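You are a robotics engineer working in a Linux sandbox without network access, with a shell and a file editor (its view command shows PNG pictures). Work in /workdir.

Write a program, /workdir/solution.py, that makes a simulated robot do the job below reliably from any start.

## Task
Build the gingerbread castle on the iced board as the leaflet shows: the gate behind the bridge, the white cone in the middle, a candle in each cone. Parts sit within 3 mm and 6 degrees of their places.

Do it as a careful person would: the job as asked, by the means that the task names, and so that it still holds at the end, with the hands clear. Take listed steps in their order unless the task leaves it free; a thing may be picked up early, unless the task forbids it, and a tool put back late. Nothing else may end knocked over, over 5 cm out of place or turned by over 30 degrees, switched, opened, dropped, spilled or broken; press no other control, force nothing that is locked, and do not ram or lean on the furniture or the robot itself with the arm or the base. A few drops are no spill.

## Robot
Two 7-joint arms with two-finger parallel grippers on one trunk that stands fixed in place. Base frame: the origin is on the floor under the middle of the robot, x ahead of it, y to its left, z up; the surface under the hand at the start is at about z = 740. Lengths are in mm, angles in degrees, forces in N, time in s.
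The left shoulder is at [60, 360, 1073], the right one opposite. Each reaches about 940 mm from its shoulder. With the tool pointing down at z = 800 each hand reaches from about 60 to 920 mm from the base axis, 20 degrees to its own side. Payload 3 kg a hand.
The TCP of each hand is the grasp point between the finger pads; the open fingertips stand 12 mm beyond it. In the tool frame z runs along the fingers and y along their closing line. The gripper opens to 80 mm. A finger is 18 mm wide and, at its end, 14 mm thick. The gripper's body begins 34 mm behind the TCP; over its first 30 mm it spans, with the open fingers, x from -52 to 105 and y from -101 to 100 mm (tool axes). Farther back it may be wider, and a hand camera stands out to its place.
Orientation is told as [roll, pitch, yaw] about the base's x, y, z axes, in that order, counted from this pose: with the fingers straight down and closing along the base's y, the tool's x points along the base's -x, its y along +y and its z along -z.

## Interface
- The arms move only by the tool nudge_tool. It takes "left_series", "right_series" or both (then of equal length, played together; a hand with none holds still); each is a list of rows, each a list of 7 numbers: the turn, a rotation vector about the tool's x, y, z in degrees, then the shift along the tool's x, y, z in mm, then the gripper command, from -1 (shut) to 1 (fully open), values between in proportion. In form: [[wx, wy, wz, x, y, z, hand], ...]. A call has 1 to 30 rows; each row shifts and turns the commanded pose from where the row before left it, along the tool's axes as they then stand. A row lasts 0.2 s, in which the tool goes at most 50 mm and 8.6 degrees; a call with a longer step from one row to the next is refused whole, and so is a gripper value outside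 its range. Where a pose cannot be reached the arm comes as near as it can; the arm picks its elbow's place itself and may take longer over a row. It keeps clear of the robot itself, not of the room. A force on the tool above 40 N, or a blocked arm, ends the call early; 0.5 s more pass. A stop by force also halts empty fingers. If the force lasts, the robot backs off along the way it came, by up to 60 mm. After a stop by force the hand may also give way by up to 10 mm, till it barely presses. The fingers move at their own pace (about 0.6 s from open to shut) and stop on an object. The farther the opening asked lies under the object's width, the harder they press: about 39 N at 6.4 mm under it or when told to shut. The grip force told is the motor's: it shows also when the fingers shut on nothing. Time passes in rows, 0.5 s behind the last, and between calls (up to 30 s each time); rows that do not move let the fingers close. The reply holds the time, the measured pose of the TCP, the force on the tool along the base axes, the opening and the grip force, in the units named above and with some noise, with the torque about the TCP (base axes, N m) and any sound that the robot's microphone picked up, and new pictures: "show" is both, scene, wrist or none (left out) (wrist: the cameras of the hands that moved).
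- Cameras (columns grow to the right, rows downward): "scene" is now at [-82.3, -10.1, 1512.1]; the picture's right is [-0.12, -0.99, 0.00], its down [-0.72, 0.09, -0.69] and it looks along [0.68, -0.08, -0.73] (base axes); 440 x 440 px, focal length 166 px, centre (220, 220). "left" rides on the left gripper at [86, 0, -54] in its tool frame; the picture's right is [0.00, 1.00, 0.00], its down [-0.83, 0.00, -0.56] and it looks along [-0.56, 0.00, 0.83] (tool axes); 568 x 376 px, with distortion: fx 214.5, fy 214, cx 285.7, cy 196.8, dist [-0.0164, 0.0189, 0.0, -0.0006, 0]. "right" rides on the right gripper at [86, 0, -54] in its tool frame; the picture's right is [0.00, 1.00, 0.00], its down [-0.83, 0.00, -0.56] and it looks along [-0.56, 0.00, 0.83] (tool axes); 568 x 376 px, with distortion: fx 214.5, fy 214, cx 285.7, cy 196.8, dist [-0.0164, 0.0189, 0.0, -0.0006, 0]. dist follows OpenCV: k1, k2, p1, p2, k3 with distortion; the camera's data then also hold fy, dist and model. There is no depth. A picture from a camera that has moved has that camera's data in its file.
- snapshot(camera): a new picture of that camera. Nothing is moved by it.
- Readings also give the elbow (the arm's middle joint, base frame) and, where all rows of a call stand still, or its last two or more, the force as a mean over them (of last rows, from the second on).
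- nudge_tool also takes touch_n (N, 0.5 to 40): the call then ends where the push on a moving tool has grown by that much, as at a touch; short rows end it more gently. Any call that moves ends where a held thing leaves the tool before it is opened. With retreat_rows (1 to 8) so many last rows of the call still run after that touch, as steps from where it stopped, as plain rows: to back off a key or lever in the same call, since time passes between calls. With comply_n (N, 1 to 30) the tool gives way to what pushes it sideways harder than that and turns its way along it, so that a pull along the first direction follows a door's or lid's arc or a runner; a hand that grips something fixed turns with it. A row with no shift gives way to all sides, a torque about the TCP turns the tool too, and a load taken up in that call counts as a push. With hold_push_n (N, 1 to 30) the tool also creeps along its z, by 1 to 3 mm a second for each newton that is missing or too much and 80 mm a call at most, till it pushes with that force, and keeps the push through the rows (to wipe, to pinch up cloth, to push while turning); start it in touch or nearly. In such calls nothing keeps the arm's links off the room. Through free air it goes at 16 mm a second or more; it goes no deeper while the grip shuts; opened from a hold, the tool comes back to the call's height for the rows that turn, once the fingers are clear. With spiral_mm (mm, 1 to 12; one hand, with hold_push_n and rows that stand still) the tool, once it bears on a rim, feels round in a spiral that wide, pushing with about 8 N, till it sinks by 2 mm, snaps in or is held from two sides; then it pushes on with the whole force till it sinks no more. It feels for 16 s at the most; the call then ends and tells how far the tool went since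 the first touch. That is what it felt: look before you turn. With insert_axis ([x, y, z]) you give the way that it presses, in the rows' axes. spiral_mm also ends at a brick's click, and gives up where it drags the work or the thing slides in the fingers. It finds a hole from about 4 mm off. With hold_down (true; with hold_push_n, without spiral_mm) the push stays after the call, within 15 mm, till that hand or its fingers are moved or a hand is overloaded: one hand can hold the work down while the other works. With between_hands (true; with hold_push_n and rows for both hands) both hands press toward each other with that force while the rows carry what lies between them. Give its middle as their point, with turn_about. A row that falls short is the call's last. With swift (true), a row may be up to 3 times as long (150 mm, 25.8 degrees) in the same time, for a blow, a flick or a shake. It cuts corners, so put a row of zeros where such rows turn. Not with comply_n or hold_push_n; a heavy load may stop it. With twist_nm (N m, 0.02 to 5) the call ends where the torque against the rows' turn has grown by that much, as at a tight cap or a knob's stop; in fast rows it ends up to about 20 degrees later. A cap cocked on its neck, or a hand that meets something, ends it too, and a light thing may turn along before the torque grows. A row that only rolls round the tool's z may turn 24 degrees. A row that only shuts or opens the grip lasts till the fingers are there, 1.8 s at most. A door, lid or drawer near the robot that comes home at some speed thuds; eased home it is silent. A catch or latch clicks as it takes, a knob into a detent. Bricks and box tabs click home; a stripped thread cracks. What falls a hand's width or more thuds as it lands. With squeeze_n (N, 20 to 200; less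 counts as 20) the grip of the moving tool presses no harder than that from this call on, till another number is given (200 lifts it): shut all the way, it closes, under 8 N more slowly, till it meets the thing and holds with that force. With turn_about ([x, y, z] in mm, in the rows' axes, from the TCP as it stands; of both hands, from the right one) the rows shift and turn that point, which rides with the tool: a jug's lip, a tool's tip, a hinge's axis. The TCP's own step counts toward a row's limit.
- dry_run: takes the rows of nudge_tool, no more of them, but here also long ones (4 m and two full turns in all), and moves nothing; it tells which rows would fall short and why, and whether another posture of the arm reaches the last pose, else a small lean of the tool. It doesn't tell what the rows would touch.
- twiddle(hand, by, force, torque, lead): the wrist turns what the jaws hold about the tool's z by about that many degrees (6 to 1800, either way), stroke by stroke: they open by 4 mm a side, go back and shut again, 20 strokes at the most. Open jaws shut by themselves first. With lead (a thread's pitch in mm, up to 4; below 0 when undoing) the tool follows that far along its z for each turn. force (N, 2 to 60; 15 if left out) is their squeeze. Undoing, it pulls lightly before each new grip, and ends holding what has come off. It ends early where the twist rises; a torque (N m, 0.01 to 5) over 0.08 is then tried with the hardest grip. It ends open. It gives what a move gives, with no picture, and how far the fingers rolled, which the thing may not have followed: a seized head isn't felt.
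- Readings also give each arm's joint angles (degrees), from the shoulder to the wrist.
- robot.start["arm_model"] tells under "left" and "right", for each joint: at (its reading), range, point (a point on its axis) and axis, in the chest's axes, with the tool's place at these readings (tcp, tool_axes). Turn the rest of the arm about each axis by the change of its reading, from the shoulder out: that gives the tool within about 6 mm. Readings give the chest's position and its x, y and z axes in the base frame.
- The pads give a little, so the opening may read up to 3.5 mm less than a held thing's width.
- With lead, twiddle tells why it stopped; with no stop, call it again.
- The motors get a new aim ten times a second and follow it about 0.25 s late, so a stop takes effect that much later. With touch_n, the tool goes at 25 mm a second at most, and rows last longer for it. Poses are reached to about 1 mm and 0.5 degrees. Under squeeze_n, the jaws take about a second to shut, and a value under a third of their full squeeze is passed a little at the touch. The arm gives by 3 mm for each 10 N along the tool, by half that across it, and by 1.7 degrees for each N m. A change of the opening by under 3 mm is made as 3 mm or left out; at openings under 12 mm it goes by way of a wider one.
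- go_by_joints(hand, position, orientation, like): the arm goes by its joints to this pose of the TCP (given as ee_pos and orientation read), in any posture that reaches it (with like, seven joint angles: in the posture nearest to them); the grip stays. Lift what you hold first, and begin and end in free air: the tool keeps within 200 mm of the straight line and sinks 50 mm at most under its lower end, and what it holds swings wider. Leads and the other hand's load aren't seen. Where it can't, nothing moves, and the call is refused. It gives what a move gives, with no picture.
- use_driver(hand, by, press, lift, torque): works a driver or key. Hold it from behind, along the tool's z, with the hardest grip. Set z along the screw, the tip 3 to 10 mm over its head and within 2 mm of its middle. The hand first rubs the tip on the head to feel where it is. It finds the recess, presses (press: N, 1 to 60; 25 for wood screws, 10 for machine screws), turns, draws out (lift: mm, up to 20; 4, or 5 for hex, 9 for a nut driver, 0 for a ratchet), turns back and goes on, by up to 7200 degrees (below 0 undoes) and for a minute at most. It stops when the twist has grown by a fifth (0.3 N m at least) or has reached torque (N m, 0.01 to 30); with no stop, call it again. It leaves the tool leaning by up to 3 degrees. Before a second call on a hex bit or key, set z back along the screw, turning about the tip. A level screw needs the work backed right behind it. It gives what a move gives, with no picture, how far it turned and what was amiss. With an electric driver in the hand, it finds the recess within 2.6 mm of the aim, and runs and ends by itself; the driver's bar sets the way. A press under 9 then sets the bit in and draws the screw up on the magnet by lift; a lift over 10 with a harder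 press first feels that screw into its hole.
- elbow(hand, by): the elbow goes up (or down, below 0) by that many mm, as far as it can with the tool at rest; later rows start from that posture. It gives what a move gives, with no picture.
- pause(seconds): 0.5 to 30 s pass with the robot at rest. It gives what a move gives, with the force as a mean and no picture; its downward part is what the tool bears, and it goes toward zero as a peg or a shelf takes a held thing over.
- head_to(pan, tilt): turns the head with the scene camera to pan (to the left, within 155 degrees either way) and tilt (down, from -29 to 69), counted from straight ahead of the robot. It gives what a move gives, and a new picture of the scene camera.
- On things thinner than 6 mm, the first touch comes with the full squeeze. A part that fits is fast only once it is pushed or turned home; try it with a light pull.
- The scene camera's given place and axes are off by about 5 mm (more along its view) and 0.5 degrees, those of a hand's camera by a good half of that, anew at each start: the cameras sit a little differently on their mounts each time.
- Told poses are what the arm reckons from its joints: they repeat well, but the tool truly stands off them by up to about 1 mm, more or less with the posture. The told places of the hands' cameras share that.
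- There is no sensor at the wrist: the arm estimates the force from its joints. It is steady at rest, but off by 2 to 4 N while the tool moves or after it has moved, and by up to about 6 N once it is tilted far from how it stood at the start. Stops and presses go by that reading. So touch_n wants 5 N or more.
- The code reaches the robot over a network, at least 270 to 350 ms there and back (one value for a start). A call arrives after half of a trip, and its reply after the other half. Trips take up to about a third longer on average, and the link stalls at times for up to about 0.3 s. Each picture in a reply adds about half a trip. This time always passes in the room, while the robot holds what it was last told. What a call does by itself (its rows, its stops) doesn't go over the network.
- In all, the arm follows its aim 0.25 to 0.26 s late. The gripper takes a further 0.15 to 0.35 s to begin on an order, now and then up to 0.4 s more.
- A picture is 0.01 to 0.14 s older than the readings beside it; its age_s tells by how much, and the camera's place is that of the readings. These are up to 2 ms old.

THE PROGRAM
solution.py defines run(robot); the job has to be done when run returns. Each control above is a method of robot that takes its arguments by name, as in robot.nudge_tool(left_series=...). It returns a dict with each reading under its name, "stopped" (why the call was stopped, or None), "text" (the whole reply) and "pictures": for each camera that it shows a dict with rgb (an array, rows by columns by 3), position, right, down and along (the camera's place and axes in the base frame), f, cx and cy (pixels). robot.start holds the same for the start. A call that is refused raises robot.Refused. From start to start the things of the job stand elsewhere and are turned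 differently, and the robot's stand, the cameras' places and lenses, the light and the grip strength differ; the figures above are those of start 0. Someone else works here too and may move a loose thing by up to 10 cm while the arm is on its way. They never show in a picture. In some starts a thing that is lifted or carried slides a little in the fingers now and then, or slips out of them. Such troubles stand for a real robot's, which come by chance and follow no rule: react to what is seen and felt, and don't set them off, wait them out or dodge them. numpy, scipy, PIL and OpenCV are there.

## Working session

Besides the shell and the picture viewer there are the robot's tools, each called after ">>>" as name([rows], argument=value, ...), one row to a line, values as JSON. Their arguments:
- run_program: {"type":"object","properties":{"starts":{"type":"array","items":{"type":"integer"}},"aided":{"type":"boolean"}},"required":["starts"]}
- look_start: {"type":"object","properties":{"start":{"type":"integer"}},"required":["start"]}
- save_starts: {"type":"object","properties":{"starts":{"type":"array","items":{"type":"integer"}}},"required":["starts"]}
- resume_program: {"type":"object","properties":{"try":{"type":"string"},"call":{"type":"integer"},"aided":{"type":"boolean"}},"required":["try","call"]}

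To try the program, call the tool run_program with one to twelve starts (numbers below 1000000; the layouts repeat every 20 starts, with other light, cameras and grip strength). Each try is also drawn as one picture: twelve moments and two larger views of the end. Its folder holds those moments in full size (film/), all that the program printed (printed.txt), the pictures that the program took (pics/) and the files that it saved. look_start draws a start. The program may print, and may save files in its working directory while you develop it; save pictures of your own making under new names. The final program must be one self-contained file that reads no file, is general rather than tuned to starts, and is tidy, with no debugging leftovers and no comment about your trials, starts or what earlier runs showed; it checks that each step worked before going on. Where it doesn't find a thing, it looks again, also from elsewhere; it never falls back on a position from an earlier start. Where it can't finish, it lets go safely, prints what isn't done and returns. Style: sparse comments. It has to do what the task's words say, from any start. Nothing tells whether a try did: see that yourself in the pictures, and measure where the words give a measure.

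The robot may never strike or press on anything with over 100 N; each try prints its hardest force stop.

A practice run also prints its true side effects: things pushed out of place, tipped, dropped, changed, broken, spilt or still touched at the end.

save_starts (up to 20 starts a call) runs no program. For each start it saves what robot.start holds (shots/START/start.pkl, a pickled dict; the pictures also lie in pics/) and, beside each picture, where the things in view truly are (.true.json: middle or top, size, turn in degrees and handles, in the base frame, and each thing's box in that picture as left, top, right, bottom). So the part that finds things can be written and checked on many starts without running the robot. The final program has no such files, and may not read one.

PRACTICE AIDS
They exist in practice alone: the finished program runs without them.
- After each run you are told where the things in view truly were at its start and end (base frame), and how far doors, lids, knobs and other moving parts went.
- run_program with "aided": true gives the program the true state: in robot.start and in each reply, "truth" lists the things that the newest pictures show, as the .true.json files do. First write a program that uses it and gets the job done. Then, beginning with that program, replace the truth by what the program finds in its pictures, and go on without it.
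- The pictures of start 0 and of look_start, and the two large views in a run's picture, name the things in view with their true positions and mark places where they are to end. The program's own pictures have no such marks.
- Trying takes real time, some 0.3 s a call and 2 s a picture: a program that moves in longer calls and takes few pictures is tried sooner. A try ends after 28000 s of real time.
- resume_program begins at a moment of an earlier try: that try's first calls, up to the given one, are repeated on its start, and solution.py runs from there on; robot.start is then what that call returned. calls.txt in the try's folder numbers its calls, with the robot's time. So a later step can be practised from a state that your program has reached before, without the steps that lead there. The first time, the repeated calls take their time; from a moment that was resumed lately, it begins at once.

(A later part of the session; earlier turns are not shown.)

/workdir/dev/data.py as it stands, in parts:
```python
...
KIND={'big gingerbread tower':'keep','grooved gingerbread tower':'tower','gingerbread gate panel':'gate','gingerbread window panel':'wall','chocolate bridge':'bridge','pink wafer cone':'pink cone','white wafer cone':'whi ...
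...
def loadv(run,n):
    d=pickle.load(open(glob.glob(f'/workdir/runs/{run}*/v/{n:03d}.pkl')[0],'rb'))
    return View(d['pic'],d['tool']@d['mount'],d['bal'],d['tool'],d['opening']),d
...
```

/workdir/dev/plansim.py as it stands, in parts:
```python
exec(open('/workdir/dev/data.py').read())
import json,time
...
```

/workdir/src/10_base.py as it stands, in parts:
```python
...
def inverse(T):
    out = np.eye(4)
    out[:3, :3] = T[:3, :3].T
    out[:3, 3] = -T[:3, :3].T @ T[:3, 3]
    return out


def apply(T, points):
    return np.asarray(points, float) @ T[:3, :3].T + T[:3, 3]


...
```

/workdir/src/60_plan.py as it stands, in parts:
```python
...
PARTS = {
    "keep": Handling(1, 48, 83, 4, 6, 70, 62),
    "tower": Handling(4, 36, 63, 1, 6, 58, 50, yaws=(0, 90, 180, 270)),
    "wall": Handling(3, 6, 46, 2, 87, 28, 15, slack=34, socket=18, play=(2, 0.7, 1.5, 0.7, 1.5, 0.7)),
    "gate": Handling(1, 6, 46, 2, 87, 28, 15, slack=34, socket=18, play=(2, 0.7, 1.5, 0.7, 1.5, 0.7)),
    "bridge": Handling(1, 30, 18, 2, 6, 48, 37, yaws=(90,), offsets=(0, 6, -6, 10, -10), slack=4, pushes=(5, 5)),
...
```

>>> run_program(starts=[60,61,62,64,66,67,69,70,72,73], aided=true)

```text
start 60: the program crashed; ended at 677 s after 324 calls; force stops 0; side effects: none; picture: runs/014_start60/film.png
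truly, at the start (base frame, mm): iced cake board middle [608.0, -86.0, 749.0], turned -85.0 degrees; big gingerbread tower middle [736.0, 219.0, 800.0], turned -93.0 degrees; grooved gingerbread tower middle [740.0, 309.0, 790.0], turned -93.0 degrees; grooved gingerbread tower middle [732.0, 129.0, 790.0], turned -93.0 degrees; grooved gingerbread tower middle [660.0, 312.0, 790.0], turned -3.0 degrees; grooved gingerbread tower middle [652.0, 133.0, 790.0], turned 87.0 degrees; gingerbread gate panel middle [685.0, -400.0, 777.0], turned -95.0 degrees; gingerbread window panel middle [743.0, -406.0, 777.0], turned -95.0 degrees; gingerbread window panel middle [628.0, -395.0, 777.0], turned -95.0 degrees; gingerbread window panel middle [570.0, -390.0, 777.0], turned -95.0 degrees; pink wafer cone middle [583.0, 316.0, 769.0], turned -93.0 degrees; birthday candle middle [512.0, -304.0, 772.0], turned -95.0 degrees; pink wafer cone middle [575.0, 136.0, 769.0], turned -93.0 degrees; birthday candle middle [508.0, -344.0, 772.0], turned -95.0 degrees; pink wafer cone middle [510.0, 319.0, 769.0], turned -93.0 degrees; birthday candle middle [504.0, -384.0, 772.0], turned -95.0 degrees
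truly, at the end (base frame, mm): iced cake board middle [608.0, -86.0, 749.0], turned -85.0 degrees; big gingerbread tower middle [630.0, -83.0, 808.0], turned -85.0 degrees; grooved gingerbread tower middle [687.0, -17.0, 798.0], turned -176.0 degrees; grooved gingerbread tower middle [563.0, -27.0, 798.0], turned -85.0 degrees; grooved gingerbread tower middle [574.0, -150.0, 798.0], turned 5.0 degrees; grooved gingerbread tower middle [697.0, -140.0, 798.0], turned 95.0 degrees; gingerbread gate panel middle [568.0, -87.0, 791.0], turned -85.0 degrees; gingerbread window panel middle [625.0, -22.0, 791.0], turned -175.0 degrees; gingerbread window panel middle [636.0, -145.0, 791.0], turned -176.0 degrees; gingerbread window panel middle [691.0, -79.0, 791.0], turned -85.0 degrees; pink wafer cone middle [573.0, -150.0, 862.0], turned -133.0 degrees; birthday candle middle [512.0, -304.0, 772.0], turned -95.0 degrees; pink wafer cone middle [697.0, -140.0, 862.0], turned -118.0 degrees; birthday candle middle [508.0, -344.0, 772.0], turned -95.0 degrees; pink wafer cone middle [563.0, -28.0, 862.0], turned -133.0 degrees; birthday candle middle [504.0, -384.0, 772.0], turned -95.0 degrees
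Traceback (most recent call last):
  File "solution.py", line 1682, in run
    job = b.plan(place); _DROP[0] = int(rng.integers(3, 30)) if n >= first else None
  File "solution.py", line 1626, in plan
    t = time.process_time(); save(self); p = _plan(self, place); d = p.place
                                             ~~~~~^^^^^^^^^^^^^
  File "solution.py", line 1327, in plan
    fitting = things[0].kind == place.kind
              ~~~~~~^^^
IndexError: list index out of range

start 61: the program crashed; ended at 411 s after 175 calls; force stops 0; side effects: gb keep broken; picture: runs/014_start61/film.png
truly, at the start (base frame, mm): iced cake board middle [601.0, -133.0, 749.0], turned -100.0 degrees; big gingerbread tower middle [674.0, 157.0, 800.0], turned -97.0 degrees; grooved gingerbread tower middle [686.0, 246.0, 790.0], turned -97.0 degrees; grooved gingerbread tower middle [663.0, 67.0, 790.0], turned -97.0 degrees; grooved gingerbread tower middle [606.0, 256.0, 790.0], turned -7.0 degrees; grooved gingerbread tower middle [583.0, 78.0, 790.0], turned 83.0 degrees; gingerbread gate panel middle [625.0, -442.0, 777.0], turned -91.0 degrees; gingerbread window panel middle [683.0, -443.0, 777.0], turned -91.0 degrees; gingerbread window panel middle [567.0, -441.0, 777.0], turned -91.0 degrees; gingerbread window panel middle [509.0, -439.0, 777.0], turned -91.0 degrees; pink wafer cone middle [530.0, 266.0, 769.0], turned -97.0 degrees; birthday candle middle [444.0, -358.0, 772.0], turned -91.0 degrees; pink wafer cone middle [507.0, 87.0, 769.0], turned -97.0 degrees; birthday candle middle [444.0, -398.0, 772.0], turned -91.0 degrees; pink wafer cone middle [457.0, 275.0, 769.0], turned -97.0 degrees; birthday candle middle [443.0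, -438.0, 772.0], turned -91.0 degrees
truly, at the end (base frame, mm): iced cake board middle [601.0, -133.0, 749.0], turned -100.0 degrees; big gingerbread tower middle [7450.0, -1101.0, -59944.0], turned -97.0 degrees; grooved gingerbread tower middle [551.0, -187.0, 798.0], turned -10.0 degrees; grooved gingerbread tower middle [593.0, 1.0, 758.0], turned -88.0 degrees; grooved gingerbread tower middle [606.0, 256.0, 790.0], turned -7.0 degrees; grooved gingerbread tower middle [706.0, -31.0, 770.0], turned 169.0 degrees; gingerbread gate panel middle [625.0, -442.0, 777.0], turned -91.0 degrees; gingerbread window panel middle [684.0, -148.0, 791.0], turned -100.0 degrees; gingerbread window panel middle [567.0, -441.0, 777.0], turned -91.0 degrees; gingerbread window panel middle [743.0, -216.0, 788.0], turned -1.0 degrees; pink wafer cone middle [530.0, 266.0, 769.0], turned -97.0 degrees; birthday candle middle [444.0, -358.0, 772.0], turned -91.0 degrees; pink wafer cone middle [507.0, 87.0, 769.0], turned -97.0 degrees; birthday candle middle [444.0, -398.0, 772.0], turned -91.0 degrees; pink wafer cone middle [457.0, 275.0, 769.0], turned -97.0 degrees; birthday candle middle [443.0, -438.0, 772.0], turned -91.0 degrees
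Traceback (most recent call last):
  File "solution.py", line 1682, in run
    job = b.plan(place); _DROP[0] = int(rng.integers(3, 30)) if n >= first else None
  File "solution.py", line 1626, in plan
    t = time.process_time(); save(self); p = _plan(self, place); d = p.place
                                             ~~~~~^^^^^^^^^^^^^
  File "solution.py", line 1327, in plan
    fitting = things[0].kind == place.kind
              ~~~~~~^^^
IndexError: list index out of range

start 62: the program ran to its end; ended at 507 s after 221 calls; force stops 0; side effects: gb tower0 broken; gb tower3 broken; picture: runs/014_start62/film.png
truly, at the start (base frame, mm): iced cake board middle [648.0, -26.0, 749.0], turned -94.0 degrees; big gingerbread tower middle [725.0, 267.0, 800.0], turned -93.0 degrees; grooved gingerbread tower middle [729.0, 357.0, 790.0], turned -93.0 degrees; grooved gingerbread tower middle [720.0, 177.0, 790.0], turned -93.0 degrees; grooved gingerbread tower middle [649.0, 360.0, 790.0], turned -3.0 degrees; grooved gingerbread tower middle [641.0, 180.0, 790.0], turned 87.0 degrees; gingerbread gate panel middle [663.0, -311.0, 777.0], turned -90.0 degrees; gingerbread window panel middle [721.0, -310.0, 777.0], turned -90.0 degrees; gingerbread window panel middle [605.0, -311.0, 777.0], turned -90.0 degrees; gingerbread window panel middle [547.0, -312.0, 777.0], turned -90.0 degrees; pink wafer cone middle [572.0, 364.0, 769.0], turned -93.0 degrees; pink wafer cone middle [564.0, 184.0, 769.0], turned -93.0 degrees; pink wafer cone middle [499.0, 367.0, 769.0], turned -93.0 degrees; pink wafer cone middle [495.0, 277.0, 769.0], turned -93.0 degrees; white wafer cone middle [568.0, 274.0, 769.0], turned -93.0 degrees; chocolate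 bridge middle [645.0, 270.0, 752.0], turned -93.0 degrees
truly, at the end (base frame, mm): iced cake board middle [648.0, -26.0, 749.0], turned -94.0 degrees; big gingerbread tower middle [670.0, -28.0, 808.0], turned -94.0 degrees; grooved gingerbread tower middle [7520.0, -1909.0, -60010.0], turned 12.0 degrees; grooved gingerbread tower middle [501.0, 69.0, 758.0], turned -164.0 degrees; grooved gingerbread tower middle [603.0, -85.0, 798.0], turned -4.0 degrees; grooved gingerbread tower middle [7500.0, -4950.0, -59954.0], turned 87.0 degrees; gingerbread gate panel middle [660.0, -311.0, 777.0], turned -90.0 degrees; gingerbread window panel middle [695.0, -310.0, 772.0], turned -90.0 degrees; gingerbread window panel middle [675.0, 34.0, 791.0], turned 176.0 degrees; gingerbread window panel middle [735.0, -29.0, 791.0], turned -94.0 degrees; pink wafer cone middle [572.0, 364.0, 769.0], turned -93.0 degrees; birthday candle middle [481.0, -232.0, 772.0], turned -90.0 degrees; pink wafer cone middle [564.0, 184.0, 769.0], turned -93.0 degrees; birthday candle middle [481.0, -272.0, 772.0], turned -90.0 degrees; pink wafer cone middle [499.0, 367.0, 769.0], turned -93.0 degrees; birthday candle middle [481.0, -312.0, 772.0], turned -90.0 degrees
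exp 1 8 calls [190, 69]

start 64: the program ran to its end; ended at 743 s after 358 calls; force stops 0; side effects: none; picture: runs/014_start64/film.png
truly, at the start (base frame, mm): iced cake board middle [627.0, -92.0, 749.0], turned -83.0 degrees; big gingerbread tower middle [732.0, 243.0, 800.0], turned -93.0 degrees; grooved gingerbread tower middle [737.0, 333.0, 790.0], turned -93.0 degrees; grooved gingerbread tower middle [727.0, 154.0, 790.0], turned -93.0 degrees; grooved gingerbread tower middle [657.0, 338.0, 790.0], turned -3.0 degrees; grooved gingerbread tower middle [647.0, 158.0, 790.0], turned 87.0 degrees; gingerbread gate panel middle [671.0, -378.0, 777.0], turned -89.0 degrees; gingerbread window panel middle [729.0, -377.0, 777.0], turned -89.0 degrees; gingerbread window panel middle [613.0, -379.0, 777.0], turned -89.0 degrees; gingerbread window panel middle [555.0, -380.0, 777.0], turned -89.0 degrees; pink wafer cone middle [580.0, 342.0, 769.0], turned -93.0 degrees; pink wafer cone middle [570.0, 162.0, 769.0], turned -93.0 degrees; pink wafer cone middle [507.0, 346.0, 769.0], turned -93.0 degrees; pink wafer cone middle [502.0, 256.0, 769.0], turned -93.0 degrees; white wafer cone middle [575.0, 252.0, 769.0], turned -93.0 degrees; chocolate bridge middle [652.0, 248.0, 752.0], turned -93.0 degrees
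truly, at the end (base frame, mm): iced cake board middle [627.0, -92.0, 749.0], turned -83.0 degrees; big gingerbread tower middle [648.0, -90.0, 808.0], turned -83.0 degrees; grooved gingerbread tower middle [702.0, -20.0, 798.0], turned -173.0 degrees; grooved gingerbread tower middle [579.0, -35.0, 798.0], turned -83.0 degrees; grooved gingerbread tower middle [595.0, -159.0, 798.0], turned 7.0 degrees; grooved gingerbread tower middle [718.0, -144.0, 798.0], turned 97.0 degrees; gingerbread gate panel middle [588.0, -96.0, 791.0], turned -83.0 degrees; gingerbread window panel middle [710.0, -80.0, 791.0], turned -83.0 degrees; gingerbread window panel middle [657.0, -151.0, 791.0], turned -173.0 degrees; gingerbread window panel middle [642.0, -28.0, 791.0], turned -173.0 degrees; pink wafer cone middle [581.0, 342.0, 769.0], turned -93.0 degrees; birthday candle middle [488.0, -301.0, 772.0], turned -89.0 degrees; pink wafer cone middle [570.0, 162.0, 769.0], turned -93.0 degrees; birthday candle middle [488.0, -341.0, 772.0], turned -89.0 degrees; pink wafer cone middle [525.0, 314.0, 769.0], turned -96.0 degrees; birthday candle middle [489.0, -381.0, 772.0], turned -89.0 degrees
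exp 9 14 calls [322, 98]

start 66: the program crashed; ended at 373 s after 171 calls; force stops 0; side effects: gb tower0 broken; gb tower1 broken; gb tower2 broken; gb tower3 broken; picture: runs/014_start66/film.png
truly, at the start (base frame, mm): iced cake board middle [548.0, -28.0, 749.0], turned -105.0 degrees; big gingerbread tower middle [637.0, 297.0, 800.0], turned -87.0 degrees; grooved gingerbread tower middle [631.0, 387.0, 790.0], turned -87.0 degrees; grooved gingerbread tower middle [642.0, 207.0, 790.0], turned -87.0 degrees; grooved gingerbread tower middle [552.0, 382.0, 790.0], turned 3.0 degrees; grooved gingerbread tower middle [562.0, 202.0, 790.0], turned 93.0 degrees; gingerbread gate panel middle [594.0, -412.0, 777.0], turned -93.0 degrees; gingerbread window panel middle [651.0, -415.0, 777.0], turned -93.0 degrees; gingerbread window panel middle [536.0, -409.0, 777.0], turned -93.0 degrees; gingerbread window panel middle [478.0, -407.0, 777.0], turned -93.0 degrees; pink wafer cone middle [475.0, 378.0, 769.0], turned -87.0 degrees; birthday candle middle [416.0, -323.0, 772.0], turned -93.0 degrees; pink wafer cone middle [486.0, 198.0, 769.0], turned -87.0 degrees; birthday candle middle [414.0, -363.0, 772.0], turned -93.0 degrees; pink wafer cone middle [402.0, 373.0, 769.0], turned -87.0 degrees; birthday candle middle [412.0, -403.0, 772.0], turned -93.0 degrees
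truly, at the end (base frame, mm): iced cake board middle [547.0, -28.0, 749.0], turned -105.0 degrees; big gingerbread tower middle [569.0, -32.0, 808.0], turned -104.0 degrees; grooved gingerbread tower middle [7400.0, -2002.0, -59954.0], turned -152.0 degrees; grooved gingerbread tower middle [7399.0, -3002.0, -59954.0], turned -86.0 degrees; grooved gingerbread tower middle [467.0, 230.0, 762.0], turned -134.0 degrees; grooved gingerbread tower middle [7399.0, -5002.0, -59954.0], turned 93.0 degrees; gingerbread gate panel middle [594.0, -412.0, 777.0], turned -93.0 degrees; gingerbread window panel middle [652.0, -415.0, 777.0], turned -93.0 degrees; gingerbread window panel middle [536.0, -409.0, 777.0], turned -93.0 degrees; gingerbread window panel middle [480.0, -409.0, 777.0], turned -93.0 degrees; pink wafer cone middle [475.0, 378.0, 769.0], turned -87.0 degrees; birthday candle middle [416.0, -323.0, 772.0], turned -93.0 degrees; pink wafer cone middle [480.0, 191.0, 769.0], turned -78.0 degrees; birthday candle middle [414.0, -363.0, 772.0], turned -93.0 degrees; pink wafer cone middle [402.0, 373.0, 769.0], turned -87.0 degrees; birthday candle middle [412.0, -403.0, 772.0], turned -93.0 degrees
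Traceback (most recent call last):
  File "solution.py", line 1682, in run
    job = b.plan(place); _DROP[0] = int(rng.integers(3, 30)) if n >= first else None
  File "solution.py", line 1626, in plan
    t = time.process_time(); save(self); p = _plan(self, place); d = p.place
                                             ~~~~~^^^^^^^^^^^^^
  File "solution.py", line 1327, in plan
    fitting = things[0].kind == place.kind
              ~~~~~~^^^
IndexError: list index out of range

start 67: the program ran to its end; ended at 785 s after 374 calls; force stops 0; side effects: none; picture: runs/014_start67/film.png
truly, at the start (base frame, mm): iced cake board middle [595.0, -95.0, 749.0], turned -92.0 degrees; big gingerbread tower middle [664.0, 235.0, 800.0], turned -90.0 degrees; grooved gingerbread tower middle [664.0, 325.0, 790.0], turned -90.0 degrees; grooved gingerbread tower middle [663.0, 145.0, 790.0], turned -90.0 degrees; grooved gingerbread tower middle [584.0, 326.0, 790.0], turned 0.0 degrees; grooved gingerbread tower middle [583.0, 146.0, 790.0], turned 90.0 degrees; gingerbread gate panel middle [648.0, -419.0, 777.0], turned -91.0 degrees; gingerbread window panel middle [706.0, -421.0, 777.0], turned -91.0 degrees; gingerbread window panel middle [590.0, -418.0, 777.0], turned -91.0 degrees; gingerbread window panel middle [532.0, -417.0, 777.0], turned -91.0 degrees; pink wafer cone middle [507.0, 326.0, 769.0], turned -90.0 degrees; pink wafer cone middle [506.0, 146.0, 769.0], turned -90.0 degrees; pink wafer cone middle [434.0, 327.0, 769.0], turned -90.0 degrees; pink wafer cone middle [434.0, 237.0, 769.0], turned -90.0 degrees; white wafer cone middle [507.0, 236.0, 769.0], turned -90.0 degrees; chocolate bridge middle [584.0, 236.0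, 752.0], turned -90.0 degrees
truly, at the end (base frame, mm): iced cake board middle [595.0, -95.0, 749.0], turned -92.0 degrees; big gingerbread tower middle [617.0, -95.0, 808.0], turned -92.0 degrees; grooved gingerbread tower middle [682.0, -36.0, 798.0], turned 178.0 degrees; grooved gingerbread tower middle [558.0, -31.0, 798.0], turned -92.0 degrees; grooved gingerbread tower middle [552.0, -156.0, 798.0], turned -2.0 degrees; grooved gingerbread tower middle [676.0, -160.0, 798.0], turned 87.0 degrees; gingerbread gate panel middle [555.0, -92.0, 791.0], turned -92.0 degrees; gingerbread window panel middle [680.0, -99.0, 791.0], turned -93.0 degrees; gingerbread window panel middle [619.0, -33.0, 791.0], turned 178.0 degrees; gingerbread window panel middle [614.0, -157.0, 791.0], turned 178.0 degrees; pink wafer cone middle [558.0, -31.0, 862.0], turned -123.0 degrees; birthday candle middle [467.0, -336.0, 772.0], turned -91.0 degrees; pink wafer cone middle [510.0, 149.0, 769.0], turned -91.0 degrees; birthday candle middle [466.0, -376.0, 772.0], turned -91.0 degrees; pink wafer cone middle [511.0, 33.0, 765.0], turned -119.0 degrees; birthday candle middle [466.0, -416.0, 772.0], turned -91.0 degrees
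exp 9 14 calls [332, 99]

start 69: the program ran to its end; ended at 758 s after 380 calls; force stops 0; side effects: none; picture: runs/014_start69/film.png
truly, at the start (base frame, mm): iced cake board middle [603.0, -8.0, 749.0], turned -93.0 degrees; big gingerbread tower middle [673.0, 290.0, 800.0], turned -87.0 degrees; grooved gingerbread tower middle [669.0, 380.0, 790.0], turned -87.0 degrees; grooved gingerbread tower middle [677.0, 200.0, 790.0], turned -87.0 degrees; grooved gingerbread tower middle [589.0, 376.0, 790.0], turned 3.0 degrees; grooved gingerbread tower middle [597.0, 197.0, 790.0], turned 93.0 degrees; gingerbread gate panel middle [679.0, -374.0, 777.0], turned -88.0 degrees; gingerbread window panel middle [737.0, -372.0, 777.0], turned -88.0 degrees; gingerbread window panel middle [621.0, -376.0, 777.0], turned -88.0 degrees; gingerbread window panel middle [563.0, -378.0, 777.0], turned -88.0 degrees; pink wafer cone middle [512.0, 373.0, 769.0], turned -87.0 degrees; birthday candle middle [495.0, -300.0, 772.0], turned -88.0 degrees; pink wafer cone middle [521.0, 193.0, 769.0], turned -87.0 degrees; birthday candle middle [496.0, -340.0, 772.0], turned -88.0 degrees; pink wafer cone middle [439.0, 370.0, 769.0], turned -87.0 degrees; birthday candle middle [497.0, -380.0, 772.0], turned -88.0 degrees
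truly, at the end (base frame, mm): iced cake board middle [603.0, -8.0, 749.0], turned -93.0 degrees; big gingerbread tower middle [625.0, -8.0, 808.0], turned -93.0 degrees; grooved gingerbread tower middle [690.0, 50.0, 798.0], turned 177.0 degrees; grooved gingerbread tower middle [566.0, 56.0, 798.0], turned -92.0 degrees; grooved gingerbread tower middle [684.0, -73.0, 798.0], turned 87.0 degrees; grooved gingerbread tower middle [560.0, -68.0, 798.0], turned -3.0 degrees; gingerbread gate panel middle [562.0, -6.0, 791.0], turned -93.0 degrees; gingerbread window panel middle [687.0, -12.0, 791.0], turned -93.0 degrees; gingerbread window panel middle [627.0, 54.0, 791.0], turned 177.0 degrees; gingerbread window panel middle [621.0, -70.0, 791.0], turned 177.0 degrees; pink wafer cone middle [561.0, -67.0, 862.0], turned -133.0 degrees; birthday candle middle [495.0, -300.0, 772.0], turned -88.0 degrees; pink wafer cone middle [684.0, -73.0, 862.0], turned -102.0 degrees; birthday candle middle [496.0, -340.0, 772.0], turned -88.0 degrees; pink wafer cone middle [576.0, 123.0, 753.0], turned -50.0 degrees; birthday candle middle [497.0, -380.0, 772.0], turned -88.0 degrees
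exp 9 14 calls [336, 102]

start 70: the program crashed; ended at 349 s after 180 calls; force stops 0; side effects: none; picture: runs/014_start70/film.png
truly, at the start (base frame, mm): iced cake board middle [626.0, -12.0, 749.0], turned -90.0 degrees; big gingerbread tower middle [728.0, 289.0, 800.0], turned -99.0 degrees; grooved gingerbread tower middle [743.0, 377.0, 790.0], turned -99.0 degrees; grooved gingerbread tower middle [713.0, 200.0, 790.0], turned -99.0 degrees; grooved gingerbread tower middle [664.0, 391.0, 790.0], turned -9.0 degrees; grooved gingerbread tower middle [634.0, 213.0, 790.0], turned 81.0 degrees; gingerbread gate panel middle [690.0, -351.0, 777.0], turned -88.0 degrees; gingerbread window panel middle [748.0, -349.0, 777.0], turned -88.0 degrees; gingerbread window panel middle [632.0, -353.0, 777.0], turned -88.0 degrees; gingerbread window panel middle [574.0, -356.0, 777.0], turned -88.0 degrees; pink wafer cone middle [588.0, 403.0, 769.0], turned -99.0 degrees; pink wafer cone middle [558.0, 226.0, 769.0], turned -99.0 degrees; birthday candle middle [506.0, -318.0, 772.0], turned -88.0 degrees; pink wafer cone middle [516.0, 415.0, 769.0], turned -99.0 degrees; birthday candle middle [508.0, -358.0, 772.0], turned -88.0 degrees; pink wafer cone middle [501.0, 326.0, 769.0], turned -99.0 degrees
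truly, at the end (base frame, mm): iced cake board middle [626.0, -12.0, 749.0], turned -90.0 degrees; big gingerbread tower middle [648.0, -12.0, 808.0], turned -180.0 degrees; grooved gingerbread tower middle [710.0, 50.0, 798.0], turned -180.0 degrees; grooved gingerbread tower middle [586.0, 49.0, 798.0], turned -90.0 degrees; grooved gingerbread tower middle [586.0, -74.0, 798.0], turned 0.0 degrees; grooved gingerbread tower middle [710.0, -73.0, 798.0], turned 89.0 degrees; gingerbread gate panel middle [690.0, -351.0, 777.0], turned -88.0 degrees; gingerbread window panel middle [711.0, -11.0, 791.0], turned -90.0 degrees; gingerbread window panel middle [632.0, -353.0, 777.0], turned -88.0 degrees; gingerbread window panel middle [648.0, -74.0, 791.0], turned 180.0 degrees; pink wafer cone middle [588.0, 403.0, 769.0], turned -99.0 degrees; birthday candle middle [505.0, -278.0, 772.0], turned -88.0 degrees; pink wafer cone middle [558.0, 226.0, 769.0], turned -99.0 degrees; birthday candle middle [506.0, -318.0, 772.0], turned -88.0 degrees; pink wafer cone middle [516.0, 415.0, 769.0], turned -99.0 degrees; birthday candle middle [508.0, -358.0, 772.0], turned -88.0 degrees
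Traceback (most recent call last):
  File "solution.py", line 1682, in run
    job = b.plan(place); _DROP[0] = int(rng.integers(3, 30)) if n >= first else None
  File "solution.py", line 1626, in plan
    t = time.process_time(); save(self); p = _plan(self, place); d = p.place
                                             ~~~~~^^^^^^^^^^^^^
  File "solution.py", line 1327, in plan
    fitting = things[0].kind == place.kind
              ~~~~~~^^^
IndexError: list index out of range

start 72: the program ran to its end; ended at 522 s after 235 calls; force stops 0; side effects: gb tower1 broken; picture: runs/014_start72/film.png
truly, at the start (base frame, mm): iced cake board middle [589.0, 13.0, 749.0], turned -83.0 degrees; big gingerbread tower middle [671.0, 332.0, 800.0], turned -87.0 degrees; grooved gingerbread tower middle [666.0, 422.0, 790.0], turned -87.0 degrees; grooved gingerbread tower middle [676.0, 242.0, 790.0], turned -87.0 degrees; grooved gingerbread tower middle [586.0, 417.0, 790.0], turned 3.0 degrees; grooved gingerbread tower middle [596.0, 238.0, 790.0], turned 93.0 degrees; gingerbread gate panel middle [633.0, -268.0, 777.0], turned -92.0 degrees; gingerbread window panel middle [691.0, -269.0, 777.0], turned -92.0 degrees; gingerbread window panel middle [575.0, -266.0, 777.0], turned -92.0 degrees; gingerbread window panel middle [517.0, -265.0, 777.0], turned -92.0 degrees; pink wafer cone middle [509.0, 413.0, 769.0], turned -87.0 degrees; birthday candle middle [453.0, -183.0, 772.0], turned -92.0 degrees; pink wafer cone middle [519.0, 233.0, 769.0], turned -87.0 degrees; birthday candle middle [452.0, -223.0, 772.0], turned -92.0 degrees; pink wafer cone middle [436.0, 409.0, 769.0], turned -87.0 degrees; birthday candle middle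 [451.0, -263.0, 772.0], turned -92.0 degrees
truly, at the end (base frame, mm): iced cake board middle [589.0, 13.0, 749.0], turned -83.0 degrees; big gingerbread tower middle [611.0, 16.0, 808.0], turned -82.0 degrees; grooved gingerbread tower middle [665.0, 422.0, 790.0], turned -86.0 degrees; grooved gingerbread tower middle [7449.0, -2901.0, -59954.0], turned -87.0 degrees; grooved gingerbread tower middle [557.0, -53.0, 798.0], turned 7.0 degrees; grooved gingerbread tower middle [681.0, -39.0, 798.0], turned 97.0 degrees; gingerbread gate panel middle [603.0, -176.0, 781.0], turned -88.0 degrees; gingerbread window panel middle [692.0, -269.0, 777.0], turned -92.0 degrees; gingerbread window panel middle [609.0, -77.0, 791.0], turned -160.0 degrees; gingerbread window panel middle [671.0, 22.0, 791.0], turned -82.0 degrees; pink wafer cone middle [509.0, 413.0, 769.0], turned -87.0 degrees; birthday candle middle [453.0, -183.0, 772.0], turned -92.0 degrees; pink wafer cone middle [519.0, 234.0, 769.0], turned -87.0 degrees; birthday candle middle [452.0, -223.0, 772.0], turned -92.0 degrees; pink wafer cone middle [436.0, 409.0, 769.0], turned -87.0 degrees; birthday candle middle [451.0, -263.0, 772.0], turned -92.0 degrees
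exp 1 8 calls [199, 69]

start 73: the program crashed; ended at 381 s after 178 calls; force stops 0; side effects: none; picture: runs/014_start73/film.png
truly, at the start (base frame, mm): iced cake board middle [624.0, -33.0, 749.0], turned -96.0 degrees; big gingerbread tower middle [735.0, 248.0, 800.0], turned -92.0 degrees; grooved gingerbread tower middle [738.0, 338.0, 790.0], turned -92.0 degrees; grooved gingerbread tower middle [732.0, 158.0, 790.0], turned -92.0 degrees; grooved gingerbread tower middle [659.0, 341.0, 790.0], turned -2.0 degrees; grooved gingerbread tower middle [652.0, 161.0, 790.0], turned 88.0 degrees; gingerbread gate panel middle [677.0, -361.0, 777.0], turned -91.0 degrees; gingerbread window panel middle [735.0, -361.0, 777.0], turned -91.0 degrees; gingerbread window panel middle [619.0, -360.0, 777.0], turned -91.0 degrees; gingerbread window panel middle [561.0, -360.0, 777.0], turned -91.0 degrees; pink wafer cone middle [582.0, 343.0, 769.0], turned -92.0 degrees; birthday candle middle [496.0, -279.0, 772.0], turned -91.0 degrees; pink wafer cone middle [575.0, 164.0, 769.0], turned -92.0 degrees; birthday candle middle [496.0, -319.0, 772.0], turned -91.0 degrees; pink wafer cone middle [509.0, 346.0, 769.0], turned -92.0 degrees; birthday candle middle [495.0, -359.0, 772.0], turned -91.0 degrees
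truly, at the end (base frame, mm): iced cake board middle [624.0, -33.0, 749.0], turned -96.0 degrees; big gingerbread tower middle [646.0, -35.0, 808.0], turned -96.0 degrees; grooved gingerbread tower middle [714.0, 20.0, 798.0], turned 174.0 degrees; grooved gingerbread tower middle [732.0, 158.0, 790.0], turned -92.0 degrees; grooved gingerbread tower middle [668.0, 175.0, 785.0], turned 2.0 degrees; grooved gingerbread tower middle [651.0, 100.0, 772.0], turned 88.0 degrees; gingerbread gate panel middle [678.0, -361.0, 777.0], turned -91.0 degrees; gingerbread window panel middle [735.0, -362.0, 777.0], turned -91.0 degrees; gingerbread window panel middle [707.0, -42.0, 791.0], turned -96.0 degrees; gingerbread window panel middle [617.0, -114.0, 791.0], turned -150.0 degrees; pink wafer cone middle [582.0, 343.0, 769.0], turned -92.0 degrees; birthday candle middle [497.0, -279.0, 772.0], turned -91.0 degrees; pink wafer cone middle [575.0, 164.0, 769.0], turned -92.0 degrees; birthday candle middle [496.0, -319.0, 772.0], turned -91.0 degrees; pink wafer cone middle [509.0, 346.0, 769.0], turned -92.0 degrees; birthday candle middle [496.0, -359.0, 772.0], turned -91.0 degrees
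Traceback (most recent call last):
  File "solution.py", line 1682, in run
    job = b.plan(place); _DROP[0] = int(rng.integers(3, 30)) if n >= first else None
  File "solution.py", line 1626, in plan
    t = time.process_time(); save(self); p = _plan(self, place); d = p.place
                                             ~~~~~^^^^^^^^^^^^^
  File "solution.py", line 1327, in plan
    fitting = things[0].kind == place.kind
              ~~~~~~^^^
IndexError: list index out of range
```

```bash
cd /workdir
cat > dev/t.py <<'EOF'
exec(open('/workdir/dev/data.py').read())
for run in sorted(glob.glob('/workdir/runs/014*')):
    run=run.split('/')[-1];L=open(f'/workdir/runs/{run}/log.txt').read().split('\n');print(run)
    for i,l in enumerate(L):
        if l.startswith('DROP'):
            kind=l[5:l.index('[')].strip();at=np.array(l[l.index('[')+1:l.index(']')].split(),float)
            ns=[int(x.split()[1]) for x in L[i:i+9] if x.startswith('  look')][:3]
            pre=[int(x.split()[1]) for x in L[:i] if x.startswith('  look')][-1]
            old={tuple(t['centre']) for n in range(4,pre+1) for t in loadv(run,n)[1]['truth'] or []}
            T={tuple(t['centre']):t for n in ns for t in loadv(run,n)[1]['truth'] or [] if KIND.get(t['name'])==kind and not any(np.linalg.norm(np.subtract(t['centre'],o))<1.8 for o in old)}
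            B=loadv(run,pre)[1]['board']
            print('  ',kind,'foot z %.0f'%(at[2]-PARTS[kind].height),'at',apply(inverse(B),at)[:2].round(),ns[:1],[(apply(inverse(B),t['centre']).round().tolist(),t['tilt']) for t in T.values()])
EOF
python3 dev/t.py
```

```text
014_start60
014_start61
   keep foot z 874 at [-298.   -2.] [15] [([-262.0, 6890.0, -60702.0], 0)]
   tower foot z 896 at [-62.  62.] [20] [([-119.0, 63.0, 12.0], 110)]
   tower foot z 895 at [-102.   26.] [25] [([-131.0, -54.0, 0.0], 90)]
   tower foot z 880 at [-384.  -86.] [30] []
   tower foot z 832 at [ 62. -61.] [36] [([62.0, -62.0, 40.0], 0)]
   wall foot z 862 at [-1. 62.] [42] [([-1.0, 62.0, 33.0], 0)]
   wall foot z 894 at [309.  -2.] [47] []
   wall foot z 894 at [62.  1.] [52] [([57.0, 132.0, 30.0], 175)]
014_start62
   tower foot z 902 at [-174.   52.] [21] [([1400.0, 6869.0, -60779.0], 102), ([-206.0, 34.0, 32.0], 0)]
   tower foot z 903 at [-205.  -44.] [26] [([4434.0, 7074.0, -60722.0], 1)]
   tower foot z 857 at [-62. -61.] [32] [([-84.0, -176.0, -0.0], 90)]
   tower foot z 818 at [ 62. -62.] [38] [([62.0, -63.0, 40.0], 0)]
   wall foot z 902 at [-1. 63.] [43] [([-4.0, 65.0, 33.0], 0)]
   wall foot z 881 at [-62.   0.] [49] [([-62.0, 0.0, 33.0], 0)]
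   wall foot z 862 at [277.  73.] [54] [([279.0, 47.0, 14.0], 69)]
014_start64
   bridge foot z 901 at [ -0. -91.] [60] []
   pink cone foot z 862 at [-260.  -46.] [65] []
   pink cone foot z 902 at [-363.  -52.] [70] [([-416.0, -72.0, 10.0], 0)]
   pink cone foot z 850 at [ 62. -62.] [77] []
   pink cone foot z 924 at [-437.  -15.] [82] []
   white cone foot z 923 at [-347.  -30.] [87] [([-347.0, -29.0, 12.0], 0)]
014_start66
   tower foot z 902 at [-194.   23.] [20] [([169.0, 7053.0, -60718.0], 1)]
   tower foot z 902 at [-227.  -65.] [25] [([3075.0, 7799.0, -60721.0], 0)]
   tower foot z 901 at [-251.   12.] [30] [([1137.0, 7301.0, -60719.0], 0)]
   tower foot z 902 at [-187.  -93.] [35] [([-230.0, -164.0, 5.0], 90)]
   wall foot z 862 at [349. 176.] [40] []
   wall foot z 862 at [372.  62.] [45] []
   wall foot z 902 at [385.   5.] [50] [([386.0, 8.0, 19.0], 4)]
014_start67
   bridge foot z 901 at [-15. -88.] [61] []
   pink cone foot z 902 at [-237. -122.] [66] [([-237.0, -124.0, 10.0], 0)]
   pink cone foot z 902 at [49. 53.] [71] [([-420.0, -120.0, 10.0], 0), ([-240.0, -117.0, 10.0], 0), ([-419.0, -193.0, 10.0], 0), ([-0.0, 53.0, 76.0], 58)]
   pink cone foot z 858 at [-62. -62.] [77] [([-63.0, -63.0, 104.0], 0), ([-63.0, -62.0, 123.0], 1)]
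   pink cone foot z 923 at [-65. -96.] [82] [([-124.0, -111.0, 6.0], 0)]
   white cone foot z 886 at [-1. -0.] [88] [([-2.0, 0.0, 123.0], 0), ([-1.0, 0.0, 143.0], 1)]
014_start69
   pink cone foot z 876 at [-62.  62.] [66] [([-63.0, 61.0, 124.0], 0), ([-129.0, -55.0, -5.0], 104)]
   pink cone foot z 880 at [61. 63.] [73] [([62.0, 63.0, 104.0], 0)]
   pink cone foot z 902 at [-75. -70.] [78] [([-131.0, -102.0, 7.0], 0)]
   pink cone foot z 858 at [ 62. -62.] [84] [([62.0, -62.0, 105.0], 1)]
   white cone foot z 924 at [ 1. -0.] [91] [([-37.0, -17.0, 85.0], 18)]
014_start70
014_start72
   tower foot z 818 at [62. 62.] [21] [([63.0, 62.0, 40.0], 0)]
   tower foot z 862 at [-397.  107.] [26] []
   tower foot z 789 at [ 61. -62.] [32] [([61.0, -63.0, 62.0], 0)]
   tower foot z 902 at [-216.   94.] [36] [([3699.0, 6410.0, -60716.0], 0)]
   wall foot z 851 at [ 0. 62.] [43] [([2.0, 61.0, 33.0], 0)]
   wall foot z 901 at [69. -2.] [48] [([92.0, -13.0, 33.0], 0)]
   wall foot z 862 at [294.  44.] [53] []
   gate foot z 902 at [124. -41.] [58] [([189.0, -32.0, 23.0], 5)]
014_start73
   tower foot z 791 at [-60.  62.] [21] [([-62.0, 62.0, 60.0], 0)]
   tower foot z 902 at [-212.    8.] [25] [([-212.0, 1.0, 27.0], 53), ([-135.0, -8.0, 14.0], 82)]
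   tower foot z 832 at [-201.   66.] [30] []
   wall foot z 877 at [-1. 62.] [40] [([0.0, 61.0, 33.0], 0)]
   wall foot z 902 at [ 42. -14.] [45] [([81.0, -21.0, 33.0], 0)]
   wall foot z 890 at [315. 122.] [50] []
```

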